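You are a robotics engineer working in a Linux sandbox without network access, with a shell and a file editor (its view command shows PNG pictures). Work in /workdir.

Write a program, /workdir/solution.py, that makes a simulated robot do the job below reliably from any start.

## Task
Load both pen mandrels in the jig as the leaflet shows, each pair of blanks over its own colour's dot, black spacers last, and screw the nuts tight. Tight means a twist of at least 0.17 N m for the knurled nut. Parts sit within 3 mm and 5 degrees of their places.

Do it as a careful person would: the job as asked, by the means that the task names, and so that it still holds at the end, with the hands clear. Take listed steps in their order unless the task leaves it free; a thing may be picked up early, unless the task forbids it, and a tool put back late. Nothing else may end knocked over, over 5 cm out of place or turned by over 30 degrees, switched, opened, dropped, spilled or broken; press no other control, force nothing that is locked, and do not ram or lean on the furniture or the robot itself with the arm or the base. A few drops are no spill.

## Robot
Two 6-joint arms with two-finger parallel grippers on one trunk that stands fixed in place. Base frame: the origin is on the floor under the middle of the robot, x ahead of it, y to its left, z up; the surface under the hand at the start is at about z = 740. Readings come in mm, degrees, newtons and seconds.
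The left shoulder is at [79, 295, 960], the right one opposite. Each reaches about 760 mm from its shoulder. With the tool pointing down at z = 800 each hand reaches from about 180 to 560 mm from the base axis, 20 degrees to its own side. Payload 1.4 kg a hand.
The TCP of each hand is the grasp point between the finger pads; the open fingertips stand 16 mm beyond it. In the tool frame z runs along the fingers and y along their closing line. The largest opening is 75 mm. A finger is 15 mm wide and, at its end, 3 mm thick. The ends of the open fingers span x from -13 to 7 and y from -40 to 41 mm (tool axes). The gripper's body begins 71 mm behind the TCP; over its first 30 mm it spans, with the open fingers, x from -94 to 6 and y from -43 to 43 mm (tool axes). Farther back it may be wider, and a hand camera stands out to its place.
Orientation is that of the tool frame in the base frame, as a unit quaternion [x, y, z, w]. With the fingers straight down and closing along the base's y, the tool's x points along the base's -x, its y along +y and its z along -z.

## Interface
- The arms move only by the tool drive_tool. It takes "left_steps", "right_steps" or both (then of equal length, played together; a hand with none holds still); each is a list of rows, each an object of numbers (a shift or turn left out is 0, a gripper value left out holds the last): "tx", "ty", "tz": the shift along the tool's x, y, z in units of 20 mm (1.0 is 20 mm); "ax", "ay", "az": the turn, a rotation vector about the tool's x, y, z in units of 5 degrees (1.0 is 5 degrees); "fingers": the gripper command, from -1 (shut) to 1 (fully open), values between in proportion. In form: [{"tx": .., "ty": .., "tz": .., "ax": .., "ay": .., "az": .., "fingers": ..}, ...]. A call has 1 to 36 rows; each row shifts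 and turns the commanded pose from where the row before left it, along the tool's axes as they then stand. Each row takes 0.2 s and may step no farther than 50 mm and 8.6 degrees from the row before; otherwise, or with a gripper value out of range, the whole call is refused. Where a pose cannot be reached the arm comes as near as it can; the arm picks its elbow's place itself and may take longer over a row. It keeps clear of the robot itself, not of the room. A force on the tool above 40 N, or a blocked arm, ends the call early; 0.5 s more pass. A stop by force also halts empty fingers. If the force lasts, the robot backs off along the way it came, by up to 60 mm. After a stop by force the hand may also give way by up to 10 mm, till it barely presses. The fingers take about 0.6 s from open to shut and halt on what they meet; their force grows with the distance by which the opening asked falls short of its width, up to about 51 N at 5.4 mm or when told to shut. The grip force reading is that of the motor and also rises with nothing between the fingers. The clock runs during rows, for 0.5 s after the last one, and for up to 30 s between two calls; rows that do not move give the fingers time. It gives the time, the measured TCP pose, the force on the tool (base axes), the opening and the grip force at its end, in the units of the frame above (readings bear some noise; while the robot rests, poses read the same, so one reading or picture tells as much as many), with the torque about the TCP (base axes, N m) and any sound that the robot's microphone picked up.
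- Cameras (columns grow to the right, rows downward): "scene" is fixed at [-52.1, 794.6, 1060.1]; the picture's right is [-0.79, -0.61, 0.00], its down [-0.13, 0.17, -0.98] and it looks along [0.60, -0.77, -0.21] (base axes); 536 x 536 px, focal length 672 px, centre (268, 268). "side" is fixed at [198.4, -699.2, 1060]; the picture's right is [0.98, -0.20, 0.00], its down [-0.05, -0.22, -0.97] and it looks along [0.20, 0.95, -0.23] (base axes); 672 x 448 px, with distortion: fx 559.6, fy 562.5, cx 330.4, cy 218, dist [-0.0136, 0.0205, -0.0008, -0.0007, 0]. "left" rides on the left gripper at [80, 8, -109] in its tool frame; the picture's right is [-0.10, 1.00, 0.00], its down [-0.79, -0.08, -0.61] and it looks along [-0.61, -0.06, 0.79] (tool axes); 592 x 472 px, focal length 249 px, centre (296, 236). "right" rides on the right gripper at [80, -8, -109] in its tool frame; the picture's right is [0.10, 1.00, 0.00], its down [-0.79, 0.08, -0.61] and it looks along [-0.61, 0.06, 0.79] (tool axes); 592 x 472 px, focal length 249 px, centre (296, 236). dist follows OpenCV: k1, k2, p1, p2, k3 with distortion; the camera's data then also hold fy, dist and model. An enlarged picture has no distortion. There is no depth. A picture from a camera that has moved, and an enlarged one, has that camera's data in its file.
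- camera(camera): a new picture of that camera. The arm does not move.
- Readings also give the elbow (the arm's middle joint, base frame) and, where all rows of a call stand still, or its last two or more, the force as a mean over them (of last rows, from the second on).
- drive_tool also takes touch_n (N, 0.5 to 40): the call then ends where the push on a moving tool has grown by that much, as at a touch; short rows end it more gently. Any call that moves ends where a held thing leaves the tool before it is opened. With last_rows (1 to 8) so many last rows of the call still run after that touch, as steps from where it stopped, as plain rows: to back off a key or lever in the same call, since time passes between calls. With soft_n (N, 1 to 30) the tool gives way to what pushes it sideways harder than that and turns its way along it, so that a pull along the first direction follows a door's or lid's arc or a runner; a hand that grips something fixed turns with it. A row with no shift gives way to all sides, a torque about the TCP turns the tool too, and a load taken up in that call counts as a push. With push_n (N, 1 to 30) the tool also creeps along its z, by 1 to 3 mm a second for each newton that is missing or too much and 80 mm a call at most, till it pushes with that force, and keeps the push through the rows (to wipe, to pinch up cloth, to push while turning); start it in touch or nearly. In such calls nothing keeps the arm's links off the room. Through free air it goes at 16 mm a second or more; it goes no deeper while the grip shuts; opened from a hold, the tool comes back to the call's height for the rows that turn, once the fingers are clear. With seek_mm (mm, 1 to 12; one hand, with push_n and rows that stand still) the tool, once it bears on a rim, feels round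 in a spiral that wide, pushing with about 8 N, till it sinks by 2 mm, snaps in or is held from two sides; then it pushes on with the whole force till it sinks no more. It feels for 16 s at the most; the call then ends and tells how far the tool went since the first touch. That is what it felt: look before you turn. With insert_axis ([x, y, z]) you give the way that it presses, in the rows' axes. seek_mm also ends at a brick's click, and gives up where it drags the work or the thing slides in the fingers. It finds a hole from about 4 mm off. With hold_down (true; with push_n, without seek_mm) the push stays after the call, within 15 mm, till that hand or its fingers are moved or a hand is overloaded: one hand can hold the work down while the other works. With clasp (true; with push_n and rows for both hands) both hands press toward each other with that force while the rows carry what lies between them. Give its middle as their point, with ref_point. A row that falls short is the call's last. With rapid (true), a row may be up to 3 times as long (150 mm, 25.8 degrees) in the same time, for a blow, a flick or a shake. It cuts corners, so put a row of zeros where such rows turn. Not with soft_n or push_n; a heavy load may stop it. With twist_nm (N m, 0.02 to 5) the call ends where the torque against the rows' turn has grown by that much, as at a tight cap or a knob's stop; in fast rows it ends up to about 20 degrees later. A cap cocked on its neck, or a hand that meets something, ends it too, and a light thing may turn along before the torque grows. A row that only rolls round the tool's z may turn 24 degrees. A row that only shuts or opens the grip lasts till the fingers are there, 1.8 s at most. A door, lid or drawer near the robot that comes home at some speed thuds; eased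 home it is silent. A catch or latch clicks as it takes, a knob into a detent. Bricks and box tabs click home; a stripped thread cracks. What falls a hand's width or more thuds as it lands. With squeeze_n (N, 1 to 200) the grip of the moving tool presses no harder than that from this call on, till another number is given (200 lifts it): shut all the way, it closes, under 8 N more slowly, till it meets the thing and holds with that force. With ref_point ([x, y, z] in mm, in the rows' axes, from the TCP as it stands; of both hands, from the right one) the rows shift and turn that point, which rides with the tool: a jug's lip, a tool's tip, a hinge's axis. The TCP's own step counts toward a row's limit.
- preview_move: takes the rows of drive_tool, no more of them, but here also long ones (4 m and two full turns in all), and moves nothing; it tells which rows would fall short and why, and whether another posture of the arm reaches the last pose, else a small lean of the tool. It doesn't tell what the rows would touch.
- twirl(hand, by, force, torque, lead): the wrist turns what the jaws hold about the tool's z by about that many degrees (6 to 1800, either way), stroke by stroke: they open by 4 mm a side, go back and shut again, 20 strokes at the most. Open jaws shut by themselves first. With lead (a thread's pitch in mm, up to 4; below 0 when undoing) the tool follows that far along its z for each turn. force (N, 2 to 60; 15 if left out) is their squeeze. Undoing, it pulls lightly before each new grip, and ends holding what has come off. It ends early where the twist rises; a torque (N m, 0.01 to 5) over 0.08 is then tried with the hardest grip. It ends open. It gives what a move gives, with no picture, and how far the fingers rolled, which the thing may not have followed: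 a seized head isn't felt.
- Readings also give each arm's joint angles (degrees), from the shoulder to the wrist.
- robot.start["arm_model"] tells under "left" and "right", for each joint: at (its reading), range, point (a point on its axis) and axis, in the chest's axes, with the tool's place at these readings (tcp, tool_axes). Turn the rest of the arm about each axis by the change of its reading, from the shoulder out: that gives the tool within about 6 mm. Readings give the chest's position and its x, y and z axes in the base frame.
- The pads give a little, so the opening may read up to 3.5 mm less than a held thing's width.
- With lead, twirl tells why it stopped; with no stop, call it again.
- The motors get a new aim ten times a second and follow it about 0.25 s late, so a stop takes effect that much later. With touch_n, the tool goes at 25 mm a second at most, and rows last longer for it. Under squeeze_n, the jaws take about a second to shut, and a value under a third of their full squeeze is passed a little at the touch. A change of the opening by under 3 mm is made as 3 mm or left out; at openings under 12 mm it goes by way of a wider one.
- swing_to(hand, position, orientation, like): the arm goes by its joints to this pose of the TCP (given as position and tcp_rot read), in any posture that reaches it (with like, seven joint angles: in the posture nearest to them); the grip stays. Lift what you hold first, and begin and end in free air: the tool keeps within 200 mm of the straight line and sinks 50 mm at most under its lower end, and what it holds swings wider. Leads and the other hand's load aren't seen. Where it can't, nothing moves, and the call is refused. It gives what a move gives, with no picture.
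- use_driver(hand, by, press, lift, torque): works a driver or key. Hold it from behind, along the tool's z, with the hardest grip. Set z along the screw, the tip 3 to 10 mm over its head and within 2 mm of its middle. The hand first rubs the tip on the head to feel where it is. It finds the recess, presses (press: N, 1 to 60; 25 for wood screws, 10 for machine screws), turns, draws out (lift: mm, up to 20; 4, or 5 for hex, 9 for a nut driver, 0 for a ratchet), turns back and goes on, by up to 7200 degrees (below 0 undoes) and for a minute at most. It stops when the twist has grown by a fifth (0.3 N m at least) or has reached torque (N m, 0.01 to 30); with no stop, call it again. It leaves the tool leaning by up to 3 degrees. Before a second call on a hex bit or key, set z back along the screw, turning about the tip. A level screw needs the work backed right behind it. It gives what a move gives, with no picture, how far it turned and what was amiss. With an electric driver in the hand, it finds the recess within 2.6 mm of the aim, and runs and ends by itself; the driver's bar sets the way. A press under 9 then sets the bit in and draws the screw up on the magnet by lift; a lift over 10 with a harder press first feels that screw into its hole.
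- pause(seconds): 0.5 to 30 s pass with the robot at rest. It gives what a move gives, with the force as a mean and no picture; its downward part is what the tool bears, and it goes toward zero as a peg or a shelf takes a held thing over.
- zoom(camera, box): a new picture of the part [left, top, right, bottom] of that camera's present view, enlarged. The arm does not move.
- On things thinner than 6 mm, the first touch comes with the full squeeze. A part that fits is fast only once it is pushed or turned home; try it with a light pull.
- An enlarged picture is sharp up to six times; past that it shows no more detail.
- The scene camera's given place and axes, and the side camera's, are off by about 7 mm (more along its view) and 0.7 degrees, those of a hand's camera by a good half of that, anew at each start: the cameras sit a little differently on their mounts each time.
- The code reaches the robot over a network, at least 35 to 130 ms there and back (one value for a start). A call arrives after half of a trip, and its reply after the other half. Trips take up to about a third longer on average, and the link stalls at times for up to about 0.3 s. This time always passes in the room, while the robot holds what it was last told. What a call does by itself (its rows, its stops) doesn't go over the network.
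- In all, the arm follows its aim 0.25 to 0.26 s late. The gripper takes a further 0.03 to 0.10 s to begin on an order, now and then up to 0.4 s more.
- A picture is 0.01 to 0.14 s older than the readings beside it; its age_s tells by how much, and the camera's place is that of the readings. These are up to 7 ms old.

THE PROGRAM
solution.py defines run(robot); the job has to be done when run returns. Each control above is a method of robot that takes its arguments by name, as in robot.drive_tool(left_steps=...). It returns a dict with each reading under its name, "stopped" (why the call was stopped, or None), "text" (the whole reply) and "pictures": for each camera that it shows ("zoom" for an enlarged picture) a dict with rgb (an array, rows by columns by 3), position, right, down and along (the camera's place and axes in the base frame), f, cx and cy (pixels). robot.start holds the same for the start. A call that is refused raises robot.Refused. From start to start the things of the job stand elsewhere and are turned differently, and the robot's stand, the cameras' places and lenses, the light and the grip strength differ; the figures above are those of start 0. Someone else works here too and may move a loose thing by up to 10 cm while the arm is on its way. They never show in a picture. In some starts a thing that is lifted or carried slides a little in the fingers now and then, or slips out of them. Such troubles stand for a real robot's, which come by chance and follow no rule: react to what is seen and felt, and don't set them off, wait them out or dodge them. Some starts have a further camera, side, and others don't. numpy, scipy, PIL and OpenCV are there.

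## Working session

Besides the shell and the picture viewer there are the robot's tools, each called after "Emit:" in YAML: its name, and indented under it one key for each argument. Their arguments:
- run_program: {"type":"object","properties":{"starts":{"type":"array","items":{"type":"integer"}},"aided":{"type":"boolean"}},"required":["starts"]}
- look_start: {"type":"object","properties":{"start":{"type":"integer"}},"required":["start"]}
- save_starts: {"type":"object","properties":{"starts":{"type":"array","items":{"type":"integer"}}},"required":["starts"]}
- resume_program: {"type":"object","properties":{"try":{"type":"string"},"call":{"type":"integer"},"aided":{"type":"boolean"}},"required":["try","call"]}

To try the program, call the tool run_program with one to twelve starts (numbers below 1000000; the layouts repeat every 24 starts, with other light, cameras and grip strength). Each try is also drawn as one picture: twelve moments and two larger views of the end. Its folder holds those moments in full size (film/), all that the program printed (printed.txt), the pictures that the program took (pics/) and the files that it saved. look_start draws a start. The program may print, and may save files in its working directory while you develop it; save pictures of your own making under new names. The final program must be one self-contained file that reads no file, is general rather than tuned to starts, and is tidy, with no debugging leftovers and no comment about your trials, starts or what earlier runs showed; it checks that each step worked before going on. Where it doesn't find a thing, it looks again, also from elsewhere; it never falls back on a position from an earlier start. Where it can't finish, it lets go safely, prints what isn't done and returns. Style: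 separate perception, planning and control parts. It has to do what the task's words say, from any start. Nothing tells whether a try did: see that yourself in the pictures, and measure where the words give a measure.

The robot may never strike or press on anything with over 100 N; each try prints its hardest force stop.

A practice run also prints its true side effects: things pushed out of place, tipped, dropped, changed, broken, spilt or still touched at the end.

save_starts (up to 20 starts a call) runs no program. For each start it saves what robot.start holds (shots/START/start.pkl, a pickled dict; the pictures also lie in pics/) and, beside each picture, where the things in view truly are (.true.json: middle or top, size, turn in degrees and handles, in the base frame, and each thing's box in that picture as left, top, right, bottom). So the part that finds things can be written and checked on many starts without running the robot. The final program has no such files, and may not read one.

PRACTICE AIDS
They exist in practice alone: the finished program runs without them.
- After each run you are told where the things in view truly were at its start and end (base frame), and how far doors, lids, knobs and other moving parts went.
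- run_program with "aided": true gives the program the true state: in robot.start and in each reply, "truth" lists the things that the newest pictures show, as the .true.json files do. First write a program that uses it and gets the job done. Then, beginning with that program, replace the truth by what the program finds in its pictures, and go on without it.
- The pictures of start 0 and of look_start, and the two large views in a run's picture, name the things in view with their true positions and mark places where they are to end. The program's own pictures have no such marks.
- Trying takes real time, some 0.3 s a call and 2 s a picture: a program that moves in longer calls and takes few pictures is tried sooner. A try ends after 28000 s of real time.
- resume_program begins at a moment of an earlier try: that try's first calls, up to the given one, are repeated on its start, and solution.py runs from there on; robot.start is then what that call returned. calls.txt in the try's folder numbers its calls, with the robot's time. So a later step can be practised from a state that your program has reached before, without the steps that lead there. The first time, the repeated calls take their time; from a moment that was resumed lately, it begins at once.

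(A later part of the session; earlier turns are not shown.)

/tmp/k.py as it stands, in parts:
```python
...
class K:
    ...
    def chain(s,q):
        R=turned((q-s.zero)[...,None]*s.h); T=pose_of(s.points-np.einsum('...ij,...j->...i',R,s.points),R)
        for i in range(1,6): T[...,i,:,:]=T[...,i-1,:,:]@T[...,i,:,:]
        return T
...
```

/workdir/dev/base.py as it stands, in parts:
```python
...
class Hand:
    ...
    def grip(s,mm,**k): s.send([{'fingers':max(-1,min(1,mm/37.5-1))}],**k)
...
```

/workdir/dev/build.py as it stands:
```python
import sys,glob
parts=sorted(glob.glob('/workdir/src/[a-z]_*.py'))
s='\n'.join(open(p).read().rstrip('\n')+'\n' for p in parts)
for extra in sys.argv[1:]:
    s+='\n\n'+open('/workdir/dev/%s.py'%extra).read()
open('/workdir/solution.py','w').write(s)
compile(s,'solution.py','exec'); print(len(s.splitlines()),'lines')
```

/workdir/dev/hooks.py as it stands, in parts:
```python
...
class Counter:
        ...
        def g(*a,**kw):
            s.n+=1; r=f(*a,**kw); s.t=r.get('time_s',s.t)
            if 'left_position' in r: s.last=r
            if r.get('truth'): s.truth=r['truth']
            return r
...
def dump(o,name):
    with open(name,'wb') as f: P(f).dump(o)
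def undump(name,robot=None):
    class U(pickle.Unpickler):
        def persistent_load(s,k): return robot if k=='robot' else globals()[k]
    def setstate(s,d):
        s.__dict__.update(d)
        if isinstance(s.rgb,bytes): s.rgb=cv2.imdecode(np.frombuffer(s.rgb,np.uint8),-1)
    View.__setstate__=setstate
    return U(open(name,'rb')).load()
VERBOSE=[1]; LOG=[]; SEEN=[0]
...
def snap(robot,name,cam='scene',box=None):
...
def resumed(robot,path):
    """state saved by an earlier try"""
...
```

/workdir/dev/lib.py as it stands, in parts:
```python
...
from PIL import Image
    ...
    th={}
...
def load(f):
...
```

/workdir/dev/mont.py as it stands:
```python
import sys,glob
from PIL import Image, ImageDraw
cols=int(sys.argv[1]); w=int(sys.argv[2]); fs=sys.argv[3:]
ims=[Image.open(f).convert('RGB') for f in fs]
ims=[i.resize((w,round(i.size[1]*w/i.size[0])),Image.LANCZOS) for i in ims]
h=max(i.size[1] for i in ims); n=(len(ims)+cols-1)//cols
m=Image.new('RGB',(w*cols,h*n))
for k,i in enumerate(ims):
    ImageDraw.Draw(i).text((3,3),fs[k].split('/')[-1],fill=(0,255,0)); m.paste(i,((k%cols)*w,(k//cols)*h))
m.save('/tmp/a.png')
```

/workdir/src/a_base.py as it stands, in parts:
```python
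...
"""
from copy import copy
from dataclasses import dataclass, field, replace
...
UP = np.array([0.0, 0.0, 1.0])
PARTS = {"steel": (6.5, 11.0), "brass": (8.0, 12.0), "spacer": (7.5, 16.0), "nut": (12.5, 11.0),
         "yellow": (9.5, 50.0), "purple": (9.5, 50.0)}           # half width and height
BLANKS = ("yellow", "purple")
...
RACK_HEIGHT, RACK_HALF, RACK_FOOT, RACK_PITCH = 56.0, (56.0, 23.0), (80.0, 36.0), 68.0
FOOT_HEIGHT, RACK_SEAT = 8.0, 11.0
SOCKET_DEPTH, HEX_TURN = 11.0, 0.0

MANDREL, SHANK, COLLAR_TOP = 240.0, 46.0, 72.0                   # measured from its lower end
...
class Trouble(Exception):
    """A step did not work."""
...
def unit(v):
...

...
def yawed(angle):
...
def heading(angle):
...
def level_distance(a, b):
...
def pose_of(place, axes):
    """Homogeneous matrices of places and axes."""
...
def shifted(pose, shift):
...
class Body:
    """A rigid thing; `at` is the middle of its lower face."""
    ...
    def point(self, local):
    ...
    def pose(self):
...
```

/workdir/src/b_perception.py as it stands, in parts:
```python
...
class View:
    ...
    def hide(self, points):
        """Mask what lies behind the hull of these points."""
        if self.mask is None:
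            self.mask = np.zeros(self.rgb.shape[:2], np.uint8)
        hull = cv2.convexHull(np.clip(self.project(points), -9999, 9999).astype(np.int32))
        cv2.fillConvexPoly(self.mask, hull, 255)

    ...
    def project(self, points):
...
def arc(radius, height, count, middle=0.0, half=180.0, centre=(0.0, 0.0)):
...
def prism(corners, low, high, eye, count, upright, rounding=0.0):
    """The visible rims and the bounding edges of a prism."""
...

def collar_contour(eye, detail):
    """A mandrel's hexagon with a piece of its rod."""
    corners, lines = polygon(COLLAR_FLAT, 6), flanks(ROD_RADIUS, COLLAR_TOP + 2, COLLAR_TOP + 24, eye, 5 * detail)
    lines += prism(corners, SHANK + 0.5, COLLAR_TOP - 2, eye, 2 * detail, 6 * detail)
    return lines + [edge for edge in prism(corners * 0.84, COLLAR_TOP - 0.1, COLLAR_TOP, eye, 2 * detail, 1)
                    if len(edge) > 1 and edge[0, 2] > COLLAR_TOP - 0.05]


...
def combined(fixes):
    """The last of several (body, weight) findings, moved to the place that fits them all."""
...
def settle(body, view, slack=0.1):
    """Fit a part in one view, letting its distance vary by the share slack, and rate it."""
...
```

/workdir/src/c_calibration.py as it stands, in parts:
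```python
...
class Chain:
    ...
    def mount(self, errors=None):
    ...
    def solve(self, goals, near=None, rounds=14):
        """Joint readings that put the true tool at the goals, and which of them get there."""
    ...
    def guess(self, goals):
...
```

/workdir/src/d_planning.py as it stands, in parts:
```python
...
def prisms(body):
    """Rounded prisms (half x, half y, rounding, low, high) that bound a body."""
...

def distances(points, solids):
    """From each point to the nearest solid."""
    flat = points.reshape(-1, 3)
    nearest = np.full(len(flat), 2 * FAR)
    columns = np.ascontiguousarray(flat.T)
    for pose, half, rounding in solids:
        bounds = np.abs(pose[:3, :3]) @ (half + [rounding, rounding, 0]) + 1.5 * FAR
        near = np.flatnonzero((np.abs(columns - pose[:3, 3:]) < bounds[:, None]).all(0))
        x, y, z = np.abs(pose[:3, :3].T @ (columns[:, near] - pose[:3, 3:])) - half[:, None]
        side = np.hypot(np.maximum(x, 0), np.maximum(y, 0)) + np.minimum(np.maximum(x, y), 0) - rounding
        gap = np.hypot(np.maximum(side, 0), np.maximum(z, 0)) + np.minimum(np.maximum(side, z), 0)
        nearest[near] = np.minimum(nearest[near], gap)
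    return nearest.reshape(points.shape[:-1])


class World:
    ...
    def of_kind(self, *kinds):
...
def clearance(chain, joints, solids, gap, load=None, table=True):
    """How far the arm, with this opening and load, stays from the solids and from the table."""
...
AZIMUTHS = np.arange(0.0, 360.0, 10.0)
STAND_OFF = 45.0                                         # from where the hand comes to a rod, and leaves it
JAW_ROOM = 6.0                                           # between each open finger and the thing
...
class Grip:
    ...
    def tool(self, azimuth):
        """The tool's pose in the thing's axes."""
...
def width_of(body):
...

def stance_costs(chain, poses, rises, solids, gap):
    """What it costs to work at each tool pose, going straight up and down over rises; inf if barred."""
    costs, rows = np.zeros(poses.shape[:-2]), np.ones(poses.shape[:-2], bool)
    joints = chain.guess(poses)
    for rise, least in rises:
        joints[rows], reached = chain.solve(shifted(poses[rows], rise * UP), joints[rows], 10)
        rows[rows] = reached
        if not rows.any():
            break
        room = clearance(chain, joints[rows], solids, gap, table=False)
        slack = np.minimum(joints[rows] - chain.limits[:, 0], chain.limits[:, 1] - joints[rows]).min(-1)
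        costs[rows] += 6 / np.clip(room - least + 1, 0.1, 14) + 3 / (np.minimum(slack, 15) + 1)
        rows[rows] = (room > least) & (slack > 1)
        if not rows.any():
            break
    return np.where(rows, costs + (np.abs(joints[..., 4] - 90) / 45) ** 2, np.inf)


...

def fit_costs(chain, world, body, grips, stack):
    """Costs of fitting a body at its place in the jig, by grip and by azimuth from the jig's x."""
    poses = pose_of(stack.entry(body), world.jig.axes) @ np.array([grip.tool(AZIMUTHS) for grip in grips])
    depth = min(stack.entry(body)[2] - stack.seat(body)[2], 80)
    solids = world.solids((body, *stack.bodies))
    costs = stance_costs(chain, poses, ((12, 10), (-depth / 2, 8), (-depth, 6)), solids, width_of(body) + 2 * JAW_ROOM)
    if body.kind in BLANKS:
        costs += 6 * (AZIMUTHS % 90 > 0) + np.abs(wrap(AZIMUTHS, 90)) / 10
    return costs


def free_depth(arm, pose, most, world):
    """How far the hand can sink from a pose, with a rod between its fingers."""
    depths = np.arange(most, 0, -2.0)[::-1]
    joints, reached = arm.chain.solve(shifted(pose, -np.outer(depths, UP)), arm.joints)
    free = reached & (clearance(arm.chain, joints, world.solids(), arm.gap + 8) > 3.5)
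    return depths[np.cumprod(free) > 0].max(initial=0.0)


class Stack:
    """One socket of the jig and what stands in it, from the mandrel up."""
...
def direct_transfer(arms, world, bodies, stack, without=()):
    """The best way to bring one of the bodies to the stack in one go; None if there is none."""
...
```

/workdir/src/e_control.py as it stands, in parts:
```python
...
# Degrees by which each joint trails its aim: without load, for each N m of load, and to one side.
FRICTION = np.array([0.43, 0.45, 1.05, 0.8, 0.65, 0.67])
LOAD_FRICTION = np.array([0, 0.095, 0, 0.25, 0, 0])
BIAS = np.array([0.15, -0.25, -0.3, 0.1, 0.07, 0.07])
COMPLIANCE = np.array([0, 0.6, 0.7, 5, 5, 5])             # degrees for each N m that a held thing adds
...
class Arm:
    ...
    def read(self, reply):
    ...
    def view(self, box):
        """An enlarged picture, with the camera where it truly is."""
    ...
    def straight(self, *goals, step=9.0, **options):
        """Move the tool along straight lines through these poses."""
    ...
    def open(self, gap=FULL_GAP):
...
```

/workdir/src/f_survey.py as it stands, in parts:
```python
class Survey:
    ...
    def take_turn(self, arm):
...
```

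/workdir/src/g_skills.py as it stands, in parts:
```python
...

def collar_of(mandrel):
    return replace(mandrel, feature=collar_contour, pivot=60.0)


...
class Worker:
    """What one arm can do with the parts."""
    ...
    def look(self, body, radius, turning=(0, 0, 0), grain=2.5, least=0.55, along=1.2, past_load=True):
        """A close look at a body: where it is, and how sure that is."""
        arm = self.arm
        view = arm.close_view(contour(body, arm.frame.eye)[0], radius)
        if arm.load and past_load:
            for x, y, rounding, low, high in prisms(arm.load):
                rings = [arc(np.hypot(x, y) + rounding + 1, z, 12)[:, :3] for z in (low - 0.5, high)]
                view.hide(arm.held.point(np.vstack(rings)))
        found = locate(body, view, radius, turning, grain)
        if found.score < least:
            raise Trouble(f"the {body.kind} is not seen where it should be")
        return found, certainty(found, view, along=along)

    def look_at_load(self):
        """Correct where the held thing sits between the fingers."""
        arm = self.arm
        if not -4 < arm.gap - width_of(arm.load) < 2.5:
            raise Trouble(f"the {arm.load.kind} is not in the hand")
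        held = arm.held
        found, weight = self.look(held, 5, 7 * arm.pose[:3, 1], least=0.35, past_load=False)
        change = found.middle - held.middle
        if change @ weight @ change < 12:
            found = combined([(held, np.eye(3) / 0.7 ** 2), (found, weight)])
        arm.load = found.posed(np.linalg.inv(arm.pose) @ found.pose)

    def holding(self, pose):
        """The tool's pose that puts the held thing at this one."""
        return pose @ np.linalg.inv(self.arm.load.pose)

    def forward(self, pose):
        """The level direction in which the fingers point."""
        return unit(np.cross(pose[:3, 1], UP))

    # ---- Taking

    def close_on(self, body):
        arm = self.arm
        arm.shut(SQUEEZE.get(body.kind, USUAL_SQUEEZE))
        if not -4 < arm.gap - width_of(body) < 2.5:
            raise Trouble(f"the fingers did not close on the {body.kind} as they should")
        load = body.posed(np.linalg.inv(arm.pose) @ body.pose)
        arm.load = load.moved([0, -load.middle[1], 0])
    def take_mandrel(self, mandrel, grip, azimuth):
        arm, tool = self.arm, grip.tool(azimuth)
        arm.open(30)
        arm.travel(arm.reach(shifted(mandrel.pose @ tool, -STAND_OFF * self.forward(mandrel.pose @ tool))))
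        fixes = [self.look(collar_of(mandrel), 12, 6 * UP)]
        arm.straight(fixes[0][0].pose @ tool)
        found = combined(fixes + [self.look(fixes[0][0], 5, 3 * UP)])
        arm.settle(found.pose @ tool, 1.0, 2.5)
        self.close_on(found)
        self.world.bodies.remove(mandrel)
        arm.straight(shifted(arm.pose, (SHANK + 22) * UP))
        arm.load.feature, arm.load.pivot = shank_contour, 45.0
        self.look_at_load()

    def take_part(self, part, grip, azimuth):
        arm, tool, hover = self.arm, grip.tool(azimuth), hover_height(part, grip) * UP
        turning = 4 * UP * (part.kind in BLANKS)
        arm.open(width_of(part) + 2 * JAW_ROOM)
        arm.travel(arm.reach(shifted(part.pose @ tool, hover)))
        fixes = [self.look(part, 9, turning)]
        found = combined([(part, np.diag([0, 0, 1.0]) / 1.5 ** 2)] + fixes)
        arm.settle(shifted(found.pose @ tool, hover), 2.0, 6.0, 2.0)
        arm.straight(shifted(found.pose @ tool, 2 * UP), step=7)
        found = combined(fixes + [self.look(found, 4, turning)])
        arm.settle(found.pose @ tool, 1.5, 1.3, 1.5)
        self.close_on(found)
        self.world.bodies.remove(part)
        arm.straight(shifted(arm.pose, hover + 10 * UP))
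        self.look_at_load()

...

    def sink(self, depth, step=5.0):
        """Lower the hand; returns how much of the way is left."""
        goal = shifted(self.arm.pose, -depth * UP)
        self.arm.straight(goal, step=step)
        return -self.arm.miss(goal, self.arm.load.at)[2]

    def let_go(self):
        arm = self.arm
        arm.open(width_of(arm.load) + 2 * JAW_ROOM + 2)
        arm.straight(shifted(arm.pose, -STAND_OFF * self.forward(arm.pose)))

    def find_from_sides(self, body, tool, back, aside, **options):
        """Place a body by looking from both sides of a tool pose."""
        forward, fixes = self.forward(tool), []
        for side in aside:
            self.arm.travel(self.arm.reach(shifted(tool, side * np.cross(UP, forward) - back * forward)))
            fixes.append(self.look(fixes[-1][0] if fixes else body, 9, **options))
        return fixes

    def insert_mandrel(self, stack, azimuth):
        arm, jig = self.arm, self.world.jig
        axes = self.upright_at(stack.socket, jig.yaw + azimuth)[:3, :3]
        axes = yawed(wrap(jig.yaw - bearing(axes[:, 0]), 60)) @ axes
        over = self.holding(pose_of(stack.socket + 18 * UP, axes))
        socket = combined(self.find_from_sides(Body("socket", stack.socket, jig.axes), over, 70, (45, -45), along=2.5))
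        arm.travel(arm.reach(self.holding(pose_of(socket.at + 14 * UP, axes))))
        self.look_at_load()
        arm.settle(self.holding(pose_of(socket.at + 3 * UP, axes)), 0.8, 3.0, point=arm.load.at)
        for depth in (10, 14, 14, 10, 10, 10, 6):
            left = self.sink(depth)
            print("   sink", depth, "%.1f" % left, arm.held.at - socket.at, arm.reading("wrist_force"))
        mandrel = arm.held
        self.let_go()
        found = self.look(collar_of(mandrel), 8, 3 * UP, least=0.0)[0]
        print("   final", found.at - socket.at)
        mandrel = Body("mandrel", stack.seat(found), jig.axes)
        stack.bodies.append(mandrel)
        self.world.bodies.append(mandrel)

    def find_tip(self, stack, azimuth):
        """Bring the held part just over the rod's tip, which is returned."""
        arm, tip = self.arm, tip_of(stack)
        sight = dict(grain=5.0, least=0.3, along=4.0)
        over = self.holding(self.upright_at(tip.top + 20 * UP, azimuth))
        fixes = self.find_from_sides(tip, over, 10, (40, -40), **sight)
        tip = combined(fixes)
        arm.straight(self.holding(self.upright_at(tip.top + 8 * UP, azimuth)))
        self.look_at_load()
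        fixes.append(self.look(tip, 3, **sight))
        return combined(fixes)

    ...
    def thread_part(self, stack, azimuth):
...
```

Emit:
resume_program:
  try: "runs/017_start0"
  call: 71

```text
start 0: the program ran to its end; ended at 287 s after 66 calls; force stops 0; side effects: none; picture: runs/020_start0/film.png
truly, at the start (base frame, mm): pen mandrel middle [486.0, 350.0, 871.0], turned -90.0 degrees; steel bushing middle [390.0, 17.0, 745.0], turned -148.0 degrees; purple pen blank middle [404.0, 116.0, 765.0], turned -113.0 degrees; brass bushing middle [403.0, -38.0, 746.0], turned -87.0 degrees; purple pen blank middle [300.0, 341.0, 765.0], turned -142.0 degrees; steel bushing middle [318.0, -14.0, 745.0], turned 45.0 degrees; black spacer middle [289.0, -52.0, 748.0], turned -99.0 degrees; pen mandrel middle [554.0, 350.0, 871.0], turned -90.0 degrees; steel bushing middle [366.0, -24.0, 745.0], turned 74.0 degrees; yellow pen blank middle [395.0, 262.0, 765.0], turned 150.0 degrees; brass bushing middle [395.0, 177.0, 746.0], turned -77.0 degrees; yellow pen blank middle [338.0, 39.0, 765.0], turned -7.0 degrees; steel bushing middle [334.0, 80.0, 745.0], turned -108.0 degrees; black spacer middle [454.0, -39.0, 748.0], turned -95.0 degrees; knurled nut middle [298.0, -175.0, 745.0], turned 119.0 degrees; knurled nut middle [407.0, -80.0, 745.0], turned -141.0 degrees
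truly, at the end (base frame, mm): pen mandrel middle [490.0, 155.0, 871.0], turned -89.0 degrees; steel bushing middle [390.0, 17.0, 745.0], turned -148.0 degrees; purple pen blank middle [404.0, 116.0, 765.0], turned -113.0 degrees; brass bushing middle [403.0, -38.0, 746.0], turned -87.0 degrees; purple pen blank middle [300.0, 341.0, 765.0], turned -142.0 degrees; steel bushing middle [318.0, -14.0, 745.0], turned 45.0 degrees; black spacer middle [289.0, -52.0, 748.0], turned -99.0 degrees; pen mandrel middle [490.0, 45.0, 871.0], turned -150.0 degrees; steel bushing middle [366.0, -24.0, 745.0], turned 74.0 degrees; yellow pen blank middle [395.0, 262.0, 765.0], turned 150.0 degrees; brass bushing middle [395.0, 177.0, 746.0], turned -77.0 degrees; yellow pen blank middle [338.0, 39.0, 765.0], turned -7.0 degrees; steel bushing middle [334.0, 80.0, 745.0], turned -108.0 degrees; black spacer middle [454.0, -39.0, 748.0], turned -95.0 degrees; knurled nut middle [298.0, -175.0, 745.0], turned 119.0 degrees; knurled nut middle [407.0, -80.0, 745.0], turned -141.0 degrees
left Grip(tilt=62, height=105, pinch=(-1, 0, 3), cost=0.0) 180.0 0.0
  see 1 mandrel [-1.44  0.53  3.04] [ 0.  -0.  -0.6] 0.75
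  see 2 mandrel [ 0.18 -0.19 -0.74] [ 0.  -0.  -1.2] 0.84
  see 3 mandrel [ 0.94 -0.34 -1.05] [0.2 3.5 0. ] 0.77
  see 4 socket [1.22 1.2  2.14] [0. 0. 0.] 0.84
  see 5 socket [-1.43  0.19 -0.84] [0. 0. 0.] 0.85
  see 6 mandrel [ 1.09 -0.01 -1.  ] [ 0.  -3.7  0. ] 0.80
   sink 10 1.9 [ 1.96 -0.69 -6.73] [ 0.  -0.3 -0.5]
   sink 14 1.2 [  3.02  -1.1  -19.57] [ 0.2 -0.2 -1.2]
   sink 14 0.2 [  2.38  -0.57 -33.37] [-0.2 -0.3  0.5]
   sink 10 0.1 [  2.05  -0.24 -43.29] [-0.2 -0.5 -0.4]
   sink 10 -0.5 [  0.66   0.5  -53.78] [-0.5  0.9  0.5]
   sink 10 8.5 [  1.81   0.88 -55.25] [-8.9  0.5  7.5]
   sink 6 6.4 [  2.04   0.61 -54.9 ] [-6.9  1.7  6.6]
  see 7 mandrel [ 6.39  0.23 -1.3 ] [-0.  -0.  -0.6] 0.47
   final [  8.44   0.85 -56.2 ]
left Grip(tilt=62, height=105, pinch=(-1, 0, 3), cost=0.0) 200.0 320.0
  see 8 mandrel [1.09 1.8  1.41] [ 0.   0.  -3.3] 0.82
  see 9 mandrel [-3.7  -0.89  0.06] [0.  0.  3.5] 0.78
  see 10 mandrel [-1.01 -0.71 -0.07] [0.1 0.1 0. ] 0.84
  see 11 socket [0.7  0.47 0.58] [0. 0. 0.] 0.90
  see 12 socket [ 1.29 -0.49  1.69] [0. 0. 0.] 0.82
  see 13 mandrel [-0.23  1.59 -1.51] [0.3 0.2 0. ] 0.84
   sink 10 3.1 [ 2.03 -1.3  -3.17] [ 1.1 -1.  -1.5]
   sink 14 2.9 [  3.14  -1.83 -14.3 ] [ 0.5 -0.8 -0.7]
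   sink 14 1.7 [  2.99  -1.94 -26.61] [ 0.3 -0.7  0.2]
   sink 10 1.4 [  2.88  -1.65 -35.24] [0.2 0.  0.6]
   sink 10 1.4 [  2.19  -1.46 -43.8 ] [ 0.  -0.1 -0.5]
   sink 10 4.8 [  1.83  -1.13 -48.98] [-2.7  1.   3.3]
   sink 6 6.0 [  1.95  -1.29 -48.96] [-2.6  1.1  3.2]
  see 14 mandrel [ 1.87 -1.6  -7.25] [-0.   0.  -0.9] 0.60
   final [  3.83  -2.88 -56.21]
66
```

```bash
cd /workdir && cat > dev/ev_fric.py <<'E'
exec(open('/workdir/dev/lib.py').read()); exec(open('/workdir/dev/hooks.py').read())
L=[]
for d in sys.argv[1:]: L+=[l for l in undump(d+'/log.pkl') if l[0] in('glide','tap')]
G=[l for l in L if l[0]=='glide']
for kind,sel in (('free',lambda l:l[7]!='mandrel'),('mandrel',lambda l:l[7]=='mandrel')):
  print(kind)
  for j in range(6):
    out=[]
    for sg in (1,-1):
      for lo,hi in ((.3,1),(1,4),(4,400)):
        e=[(l[5]-l[3][-1])[j] for l in G if sel(l) and lo<sg*(l[3][-1]-np.vstack([l[2],l[3]])[-min(len(l[3])+1,8)])[j]<hi]
        out.append('%+.2f~%.2f(%d)'%(np.median(e),1.48*np.median(np.abs(e-np.median(e))),len(e)) if e else '-')
    print(' j%d up'%j,*out[:3],'down',*out[3:])
T=[l for l in L if l[0]=='tap']
for j in range(6):
    out=[]
    for sg in (1,-1):
      for lo,hi in ((.001,.1),(.1,.25),(.25,.6)):
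        e=np.array([((l[5]-l[2])[j]*sg,l[3][j]*sg,l[4][int(sg>0),j]) for l in T if lo<sg*l[3][j]<hi])
        out.append('%.2f>%.2f~%.2f[%.1f](%d)'%(e[:,1].mean(),e[:,0].mean(),e[:,0].std(),e[:,2].mean(),len(e)) if len(e) else '-')
    idle=[(l[5]-l[2])[j] for l in T if l[3][j]==0]
    print('tap j%d'%j,*out[:3],'|',*out[3:],'idle %.2f~%.2f'%(np.mean(idle),np.std(idle)) if idle else '')
E
cat > dev/x_m2.py <<'E'
def run(robot):
    robot,(S,stacks)=resumed(robot,'020_start0/state.pkl'); W=S.world
    try:
     for kind in ('steel','blank','brass'):
      for st in stacks:
        k=st.colour if kind=='blank' else kind
        T=direct_transfer(S.arms,W,[m for m in W.of_kind(k) if not any(m in s.bodies for s in stacks)],st); S.take_turn(T.arm); w=Worker(T.arm,W); print(k,T.arm.side,T.grip.tilt,T.taking,T.leaving)
        w.take_part(T.body,T.grip,T.taking); w.thread_part(st,T.leaving)
    except Exception: traceback.print_exc()
    snap(robot,'sc','scene',[150,170,370,390])
    dump((S,stacks),'state.pkl'); dump(LOG,'log.pkl'); print(robot.n)
E
python3 dev/build.py hooks x_m2; python3 dev/ev_fric.py runs/020_start0 | head -14
```

```text
1930 lines
free
 j0 up +0.29~0.00(1) +0.31~0.22(2) - down - -0.05~0.00(1) +0.21~0.01(3)
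 j1 up - -0.09~0.00(1) -0.09~0.06(3) down - - +0.44~0.05(2)
 j2 up +0.00~0.00(1) - -0.30~0.07(2) down - - -0.11~0.02(3)
 j3 up - -0.07~0.16(4) - down - -0.07~0.37(2) -0.07~0.00(1)
 j4 up - +0.05~0.03(2) - down - +0.26~0.20(3) +0.61~0.00(1)
 j5 up - -0.26~0.17(2) - down +0.18~0.23(2) +0.14~0.05(2) -
mandrel
 j0 up - - +0.18~0.11(4) down - +0.07~0.00(1) +0.05~0.25(2)
 j1 up -0.92~0.00(1) -0.03~0.16(15) -0.05~0.05(4) down - - +0.37~0.08(4)
 j2 up -0.33~0.17(8) -0.33~0.05(6) -0.43~0.09(2) down - -0.02~0.17(2) -0.14~0.25(5)
 j3 up - +0.28~0.29(3) +0.24~0.17(3) down -0.11~0.00(1) +0.74~0.62(17) -
 j4 up - - -0.37~0.46(3) down - +0.28~0.25(2) +0.31~0.08(2)
 j5 up +0.06~0.03(2) - -0.31~0.04(3) down - +0.14~0.00(1) +0.19~0.00(1)
```

Emit:
resume_program:
  try: "runs/020_start0"
  call: 137

```text
start 0: the program ran to its end; ended at 293 s after 4 calls; force stops 0; side effects: none; picture: runs/021_start0/film.png
truly, at the start (base frame, mm): pen mandrel middle [486.0, 350.0, 871.0], turned -90.0 degrees; steel bushing middle [390.0, 17.0, 745.0], turned -148.0 degrees; purple pen blank middle [404.0, 116.0, 765.0], turned -113.0 degrees; brass bushing middle [403.0, -38.0, 746.0], turned -87.0 degrees; purple pen blank middle [300.0, 341.0, 765.0], turned -142.0 degrees; steel bushing middle [318.0, -14.0, 745.0], turned 45.0 degrees; black spacer middle [289.0, -52.0, 748.0], turned -99.0 degrees; pen mandrel middle [554.0, 350.0, 871.0], turned -90.0 degrees; steel bushing middle [366.0, -24.0, 745.0], turned 74.0 degrees; yellow pen blank middle [395.0, 262.0, 765.0], turned 150.0 degrees; brass bushing middle [395.0, 177.0, 746.0], turned -77.0 degrees; yellow pen blank middle [338.0, 39.0, 765.0], turned -7.0 degrees; steel bushing middle [334.0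, 80.0, 745.0], turned -108.0 degrees; black spacer middle [454.0, -39.0, 748.0], turned -95.0 degrees; knurled nut middle [298.0, -175.0, 745.0], turned 119.0 degrees; knurled nut middle [407.0, -80.0, 745.0], turned -141.0 degrees
truly, at the end (base frame, mm): pen mandrel middle [490.0, 155.0, 871.0], turned -90.0 degrees; steel bushing middle [390.0, -3.0, 745.0], turned -178.0 degrees; purple pen blank middle [397.0, 34.0, 750.0], turned -165.0 degrees; brass bushing middle [403.0, -38.0, 746.0], turned -87.0 degrees; purple pen blank middle [300.0, 341.0, 765.0], turned -142.0 degrees; steel bushing middle [318.0, -14.0, 745.0], turned 45.0 degrees; black spacer middle [289.0, -52.0, 748.0], turned -99.0 degrees; pen mandrel middle [371.0, 39.0, 751.0], turned -171.0 degrees; steel bushing middle [359.0, -25.0, 745.0], turned 82.0 degrees; yellow pen blank middle [395.0, 262.0, 765.0], turned 150.0 degrees; brass bushing middle [395.0, 177.0, 746.0], turned -77.0 degrees; yellow pen blank middle [338.0, 39.0, 765.0], turned -7.0 degrees; steel bushing middle [334.0, 80.0, 745.0], turned -108.0 degrees; black spacer middle [454.0, -39.0, 748.0], turned -95.0 degrees; knurled nut middle [298.0, -175.0, 745.0], turned 119.0 degrees; knurled nut middle [407.0, -80.0, 745.0], turned -141.0 degrees
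steel left 45 300.0 340.0
  see 1 steel [ 6.31 -1.9  -1.69] [ 0. -0.  0.] 0.10
Traceback (most recent call last):
  File "solution.py", line 1927, in run
    w.take_part(T.body,T.grip,T.taking); w.thread_part(st,T.leaving)
    ~~~~~~~~~~~^^^^^^^^^^^^^^^^^^^^^^^^
  File "solution.py", line 1755, in take_part
    fixes = [self.look(part, 9, turning)]
             ~~~~~~~~~^^^^^^^^^^^^^^^^^^
  File "solution.py", line 1703, in look
    raise Trouble(f"the {body.kind} is not seen where it should be")
<run_path>.Trouble: the steel is not seen where it should be
4
```

```bash
cd /workdir/runs && ls 021_start0/film | head -14; tail -5 021_start0/calls.txt | cut -c1-150; python3 ../dev/mont.py 4 400 020_start0/sc.png 020_start0/see_014.jpg $(ls 021_start0/film/* | tail -2)
```

```text
00_178s.png
01_189s.png
02_201s.png
03_201s.png
04_213s.png
05_225s.png
06_237s.png
07_250s.png
08_265s.png
09_265s.png
10_280s.png
11_293s.png
137 287.3 s zoom
138 289.2 s drive_tool
139 292.7 s drive_tool
140 292.7 s zoom
141 292.9 s zoom
```

View /tmp/a.png

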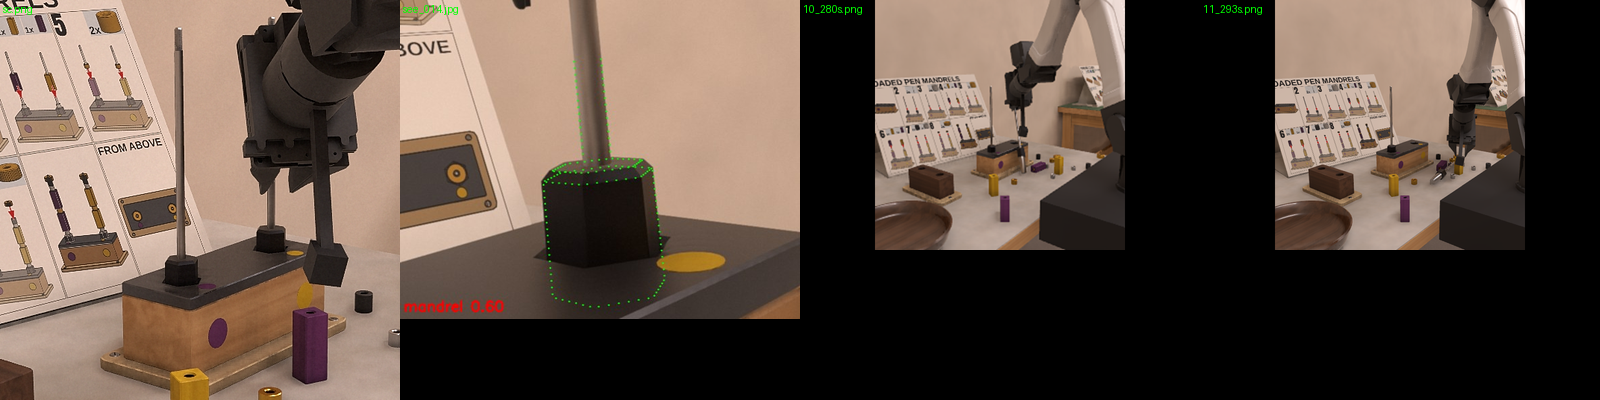

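```bash
cd /workdir && cat > dev/sub.py <<'E'
import glob
def sub(key,a,b,n=1):
    path=glob.glob('/workdir/src/%s_*.py'%key)[0] if len(key)==1 else key
    s=open(path).read(); assert a in s,(path,a); open(path,'w').write(s.replace(a,b,n))
def between(key,a,b,new):
    path=glob.glob('/workdir/src/%s_*.py'%key)[0] if len(key)==1 else key
    s=open(path).read(); i=s.index(a); j=s.index(b,i) if b else len(s); open(path,'w').write(s[:i]+new+s[j:])
E
python3 - <<'E'
exec(open('/workdir/dev/sub.py').read())
sub('b','''def collar_contour(eye, detail):
    """A mandrel's hexagon with a piece of its rod."""''','''def collar_contour(eye, detail, sunk=0.0):
    """A mandrel's hexagon, less what is sunk in a socket, with a piece of its rod."""''')
sub('b','''    lines += prism(corners, SHANK + 0.5, COLLAR_TOP - 2, eye, 2 * detail, 6 * detail)
''','''    lines += [edge for edge in prism(corners, SHANK + 0.5 + sunk, COLLAR_TOP - 2, eye, 2 * detail, 6 * detail)
              if not sunk or edge[-1, 2] > SHANK + 1 + sunk]
''')
sub('g','''def collar_of(mandrel):
    return replace(mandrel, feature=collar_contour, pivot=60.0)''','''def collar_of(mandrel, sunk=0.0):
    return replace(mandrel, feature=partial(collar_contour, sunk=sunk), pivot=60.0)''')
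sub('g','''        found, weight = self.look(held, 5, 7 * arm.pose[:3, 1], least=0.35, past_load=False)''','''        turning = 7 * arm.pose[:3, 1] * (held.kind != "mandrel")
        found, weight = self.look(held, 5, turning, least=0.35, past_load=False)''')
between('g','    def sink(','    def let_go','''    def bring(self, pose, step=6.0):
        """Move the held thing straight to a pose; returns how far above it the thing stays."""
        self.arm.straight(self.holding(pose), step=step)
        return self.arm.held.at[2] - pose[2, 3]

''')
between('g','        arm.settle(self.holding(pose_of(socket.at + 3','    def find_tip','''        mouth = pose_of(socket.at, axes)
        for offset in feeling_round(2.5):
            arm.settle(self.holding(shifted(mouth, offset + 3 * UP)), 0.8, 3.0, point=arm.load.at)
            if self.bring(shifted(mouth, offset - 22 * UP)) < 6.5:
                break
            self.bring(shifted(mouth, offset + 4 * UP))
        else:
            raise Trouble("the mandrel does not enter the socket")
        depth = SHANK + SOCKET_DEPTH
        for twist in (0, 5, -5, 10, -10, 18, -18, 0):
            left = self.bring(pose_of(socket.at - (depth + 4) * UP, yawed(twist) @ axes))
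            print("   left", twist, "%.1f" % left)
            if left < 7.5:
                break
        self.let_go()
        mandrel = Body("mandrel", socket.at - depth * UP, jig.axes)
        stack.bodies.append(mandrel)
        self.world.bodies.append(mandrel)
        found = self.look(collar_of(mandrel, SOCKET_DEPTH + 2), 12, 3 * UP)[0]
        if found.at[2] - mandrel.at[2] > 4:
            raise Trouble("the mandrel stands too high in its socket")

''')
sub('d','def free_depth','''def feeling_round(radius):
    """Level offsets to try in turn: none at first, then round a circle."""
    return [np.zeros(3), *(radius * heading(np.array([180.0, 0, 90, 270, 135, 315, 45, 225])))]


def free_depth''')
sub('a','SOCKET_DEPTH, HEX_TURN = 11.0, 0.0','SOCKET_DEPTH, HEX_TURN = 10.0, 0.0')
sub('e','FRICTION = np.array([0.43, 0.45, 1.05, 0.8, 0.65, 0.67])','FRICTION = np.array([0.43, 0.65, 1.15, 0.9, 0.85, 0.85])')
sub('e','BIAS = np.array([0.15, -0.25, -0.3, 0.1, 0.07, 0.07])','BIAS = np.array([0.0, -0.4, -0.1, 0.0, 0.0, 0.0])')
E
cat > dev/x_m2.py <<'E'
def run(robot):
    robot,S=resumed(robot,'017_start0/survey.pkl'); W=S.world; stacks=[Stack(W.jig,s) for s in (1,-1)]
    for a in S.arms: a.drift=np.zeros(6); del a.__dict__['bias']
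    try:
     for kind in ('mandrel','steel','blank','brass'):
      VERBOSE[0]=kind!='mandrel'
      for st in stacks:
        k=st.colour if kind=='blank' else kind
        T=direct_transfer(S.arms,W,[m for m in W.of_kind(k) if not any(m in s.bodies for s in stacks)],st); S.take_turn(T.arm); w=Worker(T.arm,W); print(k,T.arm.side,T.grip.tilt,T.taking,T.leaving,robot.n)
        if k=='mandrel': w.take_mandrel(T.body,T.grip,T.taking); w.insert_mandrel(st,T.leaving)
        else: w.take_part(T.body,T.grip,T.taking); w.thread_part(st,T.leaving); VERBOSE[0]=0
    except Exception as e: print(repr(e),traceback.extract_tb(e.__traceback__)[-2][1:3])
    snap(robot,'sc','scene',[150,170,370,390])
    dump((S,stacks),'state.pkl'); dump(LOG,'log.pkl'); print(robot.n)
E
python3 dev/build.py hooks x_m2
```

```text
1949 lines
```

Emit:
resume_program:
  try: "runs/017_start0"
  call: 71

```text
start 0: the program ran to its end; ended at 267 s after 53 calls; force stops 0; side effects: none; picture: runs/022_start0/film.png
truly, at the start (base frame, mm): pen mandrel middle [486.0, 350.0, 871.0], turned -90.0 degrees; steel bushing middle [390.0, 17.0, 745.0], turned -148.0 degrees; purple pen blank middle [404.0, 116.0, 765.0], turned -113.0 degrees; brass bushing middle [403.0, -38.0, 746.0], turned -87.0 degrees; purple pen blank middle [300.0, 341.0, 765.0], turned -142.0 degrees; steel bushing middle [318.0, -14.0, 745.0], turned 45.0 degrees; black spacer middle [289.0, -52.0, 748.0], turned -99.0 degrees; pen mandrel middle [554.0, 350.0, 871.0], turned -90.0 degrees; steel bushing middle [366.0, -24.0, 745.0], turned 74.0 degrees; yellow pen blank middle [395.0, 262.0, 765.0], turned 150.0 degrees; brass bushing middle [395.0, 177.0, 746.0], turned -77.0 degrees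; yellow pen blank middle [338.0, 39.0, 765.0], turned -7.0 degrees; steel bushing middle [334.0, 80.0, 745.0], turned -108.0 degrees; black spacer middle [454.0, -39.0, 748.0], turned -95.0 degrees; knurled nut middle [298.0, -175.0, 745.0], turned 119.0 degrees; knurled nut middle [407.0, -80.0, 745.0], turned -141.0 degrees
truly, at the end (base frame, mm): pen mandrel middle [490.0, 155.0, 871.0], turned -89.0 degrees; steel bushing middle [390.0, 17.0, 745.0], turned -148.0 degrees; purple pen blank middle [404.0, 116.0, 765.0], turned -113.0 degrees; brass bushing middle [403.0, -38.0, 746.0], turned -87.0 degrees; purple pen blank middle [300.0, 341.0, 765.0], turned -142.0 degrees; steel bushing middle [318.0, -14.0, 745.0], turned 45.0 degrees; black spacer middle [289.0, -52.0, 748.0], turned -99.0 degrees; pen mandrel middle [490.0, 45.0, 871.0], turned -149.0 degrees; steel bushing middle [366.0, -24.0, 745.0], turned 74.0 degrees; yellow pen blank middle [395.0, 262.0, 765.0], turned 150.0 degrees; brass bushing middle [395.0, 177.0, 746.0], turned -77.0 degrees; yellow pen blank middle [338.0, 39.0, 765.0], turned -7.0 degrees; steel bushing middle [334.0, 80.0, 745.0], turned -108.0 degrees; black spacer middle [454.0, -39.0, 748.0], turned -95.0 degrees; knurled nut middle [298.0, -175.0, 745.0], turned 119.0 degrees; knurled nut middle [407.0, -80.0, 745.0], turned -141.0 degrees
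mandrel left 62 180.0 0.0 0
   left 0 6.0
mandrel left 62 200.0 320.0 24
   left 0 6.1
steel left 45 300.0 350.0 49
  see 15 steel [-8.08 -0.68  9.15] [-0.  0. -0.] 0.09
Trouble('the steel is not seen where it should be') (1762, 'take_part')
53
```

```bash
cd /workdir/runs/022_start0; python3 ../../dev/mont.py 3 450 see_015.jpg sc.png see_014.jpg; cd /workdir; python3 - <<'E'
exec(open('/workdir/dev/lib.py').read()); exec(open('/workdir/dev/hooks.py').read())
L=undump('runs/022_start0/log.pkl'); s=[l for l in L if l[0]=='see'][-1]; print(s[2].at,s[4].eye,s[4].focal); g=[l for l in L if l[0]=='glide'][-1]; print(g[3][-1],g[5])
S,_=undump('runs/022_start0/state.pkl'); print([b.at for b in S.world.of_kind('steel')]); print(S.arms[0].pose)
E
```

```text
[361.18 -22.29 740.  ] [304.03 103.09 804.02] 1491.6
[ 42.95  29.87 127.84 -23.    75.18 -12.67] [ 42.89  29.92 127.59 -23.    75.13 -12.66]
[array([361.18, -22.29, 740.  ]), array([313.53, -12.46, 740.  ]), array([385.79,  18.45, 740.  ]), array([329.89,  81.9 , 740.  ])]
[[ -0.35   0.87   0.36 359.61]
 [  0.61   0.5   -0.61 -16.05]
 [ -0.71   0.    -0.7  782.81]
 [  0.     0.     0.     1.  ]]
```

View /tmp/a.png

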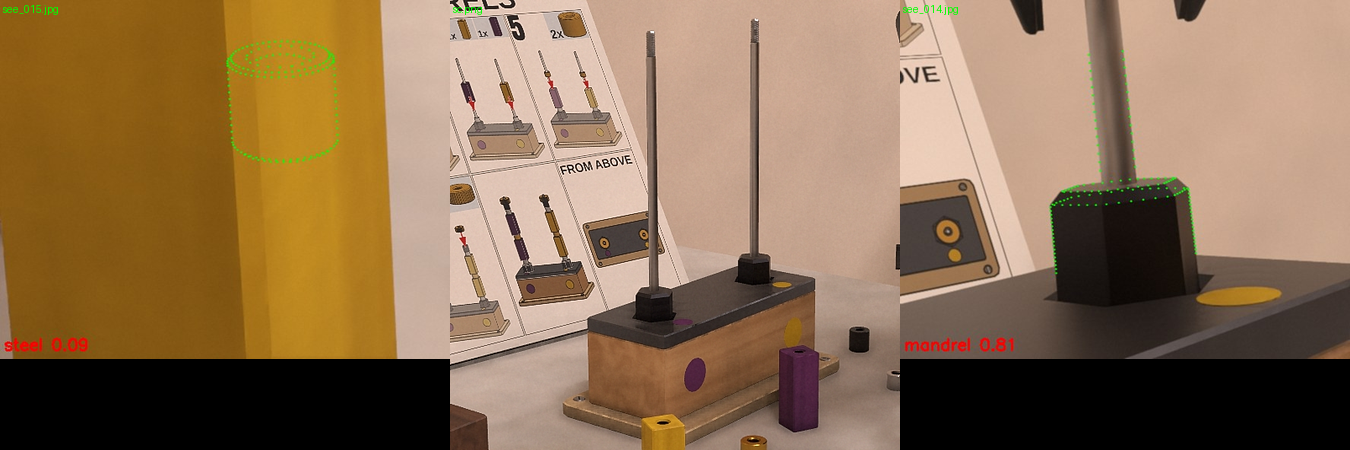

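```bash
cd /workdir && python3 - <<'E'
exec(open('/workdir/dev/sub.py').read())
between('d','def stance_costs','def fit_costs','''def forward(poses):
    """The level direction in which the fingers point."""
    return unit(np.cross(poses[..., :3, 1], UP))


def stance_costs(chain, poses, stages, solids, gap):
    """What it costs to work at each tool pose, by way of stages (back, up, least room); inf if barred."""
    costs, rows = np.zeros(poses.shape[:-2]), np.ones(poses.shape[:-2], bool)
    joints = chain.guess(poses)
    for back, up, least in stages:
        joints[rows], reached = chain.solve(shifted(poses[rows], up * UP - back * forward(poses[rows])), joints[rows], 10)
        rows[rows] = reached
        if not rows.any():
            break
        room = clearance(chain, joints[rows], solids, gap, table=False)
        slack = np.minimum(joints[rows] - chain.limits[:, 0], chain.limits[:, 1] - joints[rows]).min(-1)
        costs[rows] += 6 / np.clip(room - least + 1, 0.1, 14) + 3 / (np.minimum(slack, 15) + 1)
        rows[rows] = (room > least) & (slack > 1)
        if not rows.any():
            break
    stretch = np.maximum(level_distance(poses[..., :3, 3], chain.points[0]) - 500, 0) / 90
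    return np.where(rows, costs + (np.abs(joints[..., 4] - 90) / 45) ** 2 + stretch ** 2, np.inf)


def hidden_share(chain, poses, body, solids):
    """How much of a part the solids hide from the camera at each tool pose."""
    eyes = (poses @ chain.mount())[..., None, :3, 3]
    radius, height = PARTS[body.kind]
    marks = body.point(np.vstack([arc(radius, z, 4)[:, :3] for z in (1, height / 2, height)]))
    shares = np.linspace(0.05, 0.85, 18)[:, None, None, None, None]
    return (distances(marks + shares * (eyes - marks), solids) < 2).any(0).mean(-1)


def hover_height(body, grip):
    """How far above its grip the hand first stops."""
    return body.height - grip.height + 22


def pick_costs(chain, world, body, grips, without=()):
    """Costs of taking a body up, or of putting it down, by grip and azimuth."""
    solids, costs = world.solids((body, *without)), np.full((len(grips), len(AZIMUTHS)), np.inf)
    columns = AZIMUTHS % (90 if body.kind in BLANKS else 10) == 0
    poses = body.pose @ np.array([grip.tool(AZIMUTHS[columns]) for grip in grips])
    if body.kind == "mandrel":
        stages, hidden = ((0, 0, 8), (STAND_OFF, 0, 8), (0, RACK_HEIGHT, 8)), 0.0
    else:
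        high = np.array([hover_height(body, grip) for grip in grips])
        stages = ((0, 0, 3), (0, high.max() / 2, 3), (0, high.max(), 9))
        hidden = hidden_share(chain, shifted(poses, high[:, None, None] * UP), body, solids)
        hidden = np.where(hidden > 0.3, np.inf, 10 * hidden) + 2 * hidden_share(chain, poses, body, solids)
    costs[:, columns] = stance_costs(chain, poses, stages, solids, width_of(body) + 2 * JAW_ROOM) + hidden
    return costs + np.c_[[grip.cost for grip in grips]]


''')
sub('d',"    costs = stance_costs(chain, poses, ((12, 10), (-depth / 2, 8), (-depth, 6)), solids, width_of(body) + 2 * JAW_ROOM)","    stages = ((0, 12, 10), (0, -depth / 2, 8), (0, -depth, 6), (STAND_OFF, -depth, 8))\n    costs = stance_costs(chain, poses, stages, solids, width_of(body) + 2 * JAW_ROOM)")
between('g','    def forward(','    # ---- Taking','')
s=open('src/g_skills.py').read().replace('self.forward(','forward(').replace('forward, fixes = forward(tool), []','ahead, fixes = forward(tool), []').replace('np.cross(UP, forward) - back * forward','np.cross(UP, ahead) - back * ahead'); open('src/g_skills.py','w').write(s)
between('g','        if arm.load and past_load:','        found = locate','''        screens = [other for other in self.world.of_kind("mandrel", *PARTS)
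                   if 25 < view.depth(other.middle) and level_distance(other.at, body.at) > 14
                   and level_distance(other.at, view.eye) < level_distance(body.at, view.eye)]
        for screen in screens + [arm.held] if arm.load and past_load else screens:
            for hull in hulls_of(screen):
                view.hide(hull)
''')
sub('d','def distances(','''def hulls_of(body):
    """Sets of points whose hulls cover a body."""
    return [body.point(np.vstack([arc(np.hypot(x, y) + rounding + 1, z, 12)[:, :3] for z in (low - 0.5, high + 0.5)]))
            for x, y, rounding, low, high in prisms(body)]


def distances(''')
sub('b','''        hull = cv2.convexHull(np.clip(self.project(points), -9999, 9999).astype(np.int32))
        cv2.fillConvexPoly(self.mask, hull, 255)''','''        if self.depth(points).min() > 10:
            cv2.fillConvexPoly(self.mask, cv2.convexHull(self.project(points).astype(np.int32)), 255)''')
sub('g','''        found = combined(fixes + [self.look(found, 4, turning)])
''','''        with suppress(Trouble):                          # from this low, a neighbour may hide it
            found = combined(fixes + [self.look(found, 4, turning)])
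''')
sub('a','from copy import copy','from contextlib import suppress\nfrom copy import copy')
sub('g','''            print("   left", twist, "%.1f" % left)
''','')
E
python3 dev/build.py hooks x_m2
```

```text
1975 lines
```

Emit:
resume_program:
  try: "runs/017_start0"
  call: 71

```text
start 0: the program ran to its end; ended at 629 s after 249 calls; force stops 0; side effects: none; picture: runs/023_start0/film.png
truly, at the start (base frame, mm): pen mandrel middle [486.0, 350.0, 871.0], turned -90.0 degrees; steel bushing middle [390.0, 17.0, 745.0], turned -148.0 degrees; purple pen blank middle [404.0, 116.0, 765.0], turned -113.0 degrees; brass bushing middle [403.0, -38.0, 746.0], turned -87.0 degrees; purple pen blank middle [300.0, 341.0, 765.0], turned -142.0 degrees; steel bushing middle [318.0, -14.0, 745.0], turned 45.0 degrees; black spacer middle [289.0, -52.0, 748.0], turned -99.0 degrees; pen mandrel middle [554.0, 350.0, 871.0], turned -90.0 degrees; steel bushing middle [366.0, -24.0, 745.0], turned 74.0 degrees; yellow pen blank middle [395.0, 262.0, 765.0], turned 150.0 degrees; brass bushing middle [395.0, 177.0, 746.0], turned -77.0 degrees; yellow pen blank middle [338.0, 39.0, 765.0], turned -7.0 degrees; steel bushing middle [334.0, 80.0, 745.0], turned -108.0 degrees; black spacer middle [454.0, -39.0, 748.0], turned -95.0 degrees; knurled nut middle [298.0, -175.0, 745.0], turned 119.0 degrees; knurled nut middle [407.0, -80.0, 745.0], turned -141.0 degrees
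truly, at the end (base frame, mm): pen mandrel middle [490.0, 155.0, 871.0], turned -90.0 degrees; steel bushing middle [390.0, 17.0, 745.0], turned -148.0 degrees; purple pen blank middle [490.0, 155.0, 860.0], turned -90.0 degrees; brass bushing middle [490.0, 45.0, 841.0], turned -68.0 degrees; purple pen blank middle [300.0, 341.0, 765.0], turned -142.0 degrees; steel bushing middle [318.0, -14.0, 745.0], turned 45.0 degrees; black spacer middle [289.0, -52.0, 748.0], turned -99.0 degrees; pen mandrel middle [490.0, 45.0, 871.0], turned -150.0 degrees; steel bushing middle [490.0, 45.0, 829.0], turned 73.0 degrees; yellow pen blank middle [395.0, 262.0, 765.0], turned 150.0 degrees; brass bushing middle [374.0, 194.0, 746.0], turned -27.0 degrees; yellow pen blank middle [637.0, 29.0, 766.0], turned 83.0 degrees; steel bushing middle [490.0, 155.0, 829.0], turned -84.0 degrees; black spacer middle [454.0, -39.0, 748.0], turned -95.0 degrees; knurled nut middle [298.0, -175.0, 745.0], turned 119.0 degrees; knurled nut middle [407.0, -80.0, 745.0], turned -141.0 degrees
mandrel left 62 170.0 350.0 0
mandrel left 62 200.0 320.0 28
steel left 45 300.0 340.0 52
  see 15 steel [ 0.37 -0.94  1.47] [-0. -0. -0.] 0.76
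  see 16 steel [0.34 1.6  0.2 ] [-0.  0. -0.] 0.72
  see 17 steel [ 3.28 -5.23 -1.09] [7.6 4.1 0. ] 0.55
  see 18 mandrel [ 1.74 -1.43 -2.74] [ 0. -0. -0.] 0.51
  see 19 mandrel [ 3.92 -0.11 -1.25] [ 0. -0.  0.] 0.55
  see 20 steel [ 0.45  0.25 -0.54] [-0.2 -0.1  0. ] 0.53
  see 21 mandrel [ 4.09 -1.27 -0.96] [ 0. -0. -0.] 0.54
   engage [ 4.57 -1.01 -1.47] [-2.  -0.2  1.7]
   lowered 166 of 168 [-4.16  2.24 -5.88  0.5   1.34  0.05] [0.2 0.2 1. ]
  see 22 steel [-3.24  3.52 -7.04] [0. 0. 0.] 0.40
steel right 45 40.0 40.0 85
   engage [ 0.64  0.65 -3.95] [-1.3 -1.5  0.7]
   lowered 120 of 168 [-2.34 -2.5  -3.19 -0.57  0.48 -0.07] [0.2 0.3 2.1]
purple left 48 270.0 0.0 117
  see 31 purple [ 1.61 -0.35  0.63] [ 0.  -0.   1.1] 0.86
  see 32 purple [-2.83  1.34  0.46] [ 0.  -0.  -4.2] 0.82
  see 33 purple [ 1.7  -1.03 -0.31] [2.2 4.7 0. ] 0.81
  see 34 mandrel [ 2.8  -0.25 -1.23] [ 0. -0.  0.] 0.56
  see 35 mandrel [ 1.11  2.38 -0.97] [ 0.  0. -0.] 0.48
  see 36 purple [ 1.36  0.17 -3.46] [0.  1.3 0. ] 0.85
  see 37 mandrel [ 4.59  0.17 -1.82] [ 0. -0.  0.] 0.47
   engage [  0.61  -0.35 -12.35] [-1.8  1.1 -0.3]
   lowered 155 of 157 [-2.8  -0.44 -1.5   0.21  0.51 -0.34] [1.9 0.1 1.4]
  see 38 purple [-0.89 -0.37  3.28] [ 0.  -0.  -2.5] 0.82
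yellow right 48 0.0 0.0 152
   engage [ 1.01  1.17 -0.34] [-2.  -3.8  0.3]
   lowered 155 of 157 [-21.88  -9.01 -41.94  -4.63   7.22   1.98] [ 0.5 -0.6  6. ]
brass left 45 340.0 340.0 188
  see 47 brass [1.61 0.01 1.22] [0. 0. 0.] 0.92
  see 48 brass [0.43 1.35 0.55] [-0. -0. -0.] 0.81
  see 49 brass [ 6.12 -3.88 -1.81] [2.7 6.2 0. ] 0.52
  see 50 mandrel [ 3.56 -3.48 -1.03] [ 0. -0.  0.] 0.51
  see 51 mandrel [ 1.4   1.64 -0.77] [ 0. -0.  0.] 0.51
  see 52 brass [ 3.7  -1.06 -1.71] [1.  0.1 0. ] 0.49
  see 53 mandrel [ 3.43 -1.41 -0.91] [ 0. -0.  0.] 0.53
   engage [  0.74   0.04 -12.18] [-1.9  1.  -0.5]
   lowered 105 of 107 [ 0.66 -0.04  0.61  0.06 -0.09  0.17] [0.2 0.4 1.1]
  see 54 brass [ 3.96 -5.59 -8.88] [ 0. -0.  0.] 0.20
brass left 45 310.0 330.0 221
   engage [ 4.61 -2.5  -0.64] [-2.3  1.8  2.3]
   lowered 105 of 107 [-0.54  0.9  -0.99  0.34  0.25  0.17] [ 0.4 -0.1  0.8]
Trouble('the brass is not seen where it should be') (1887, 'thread_part')
249
```

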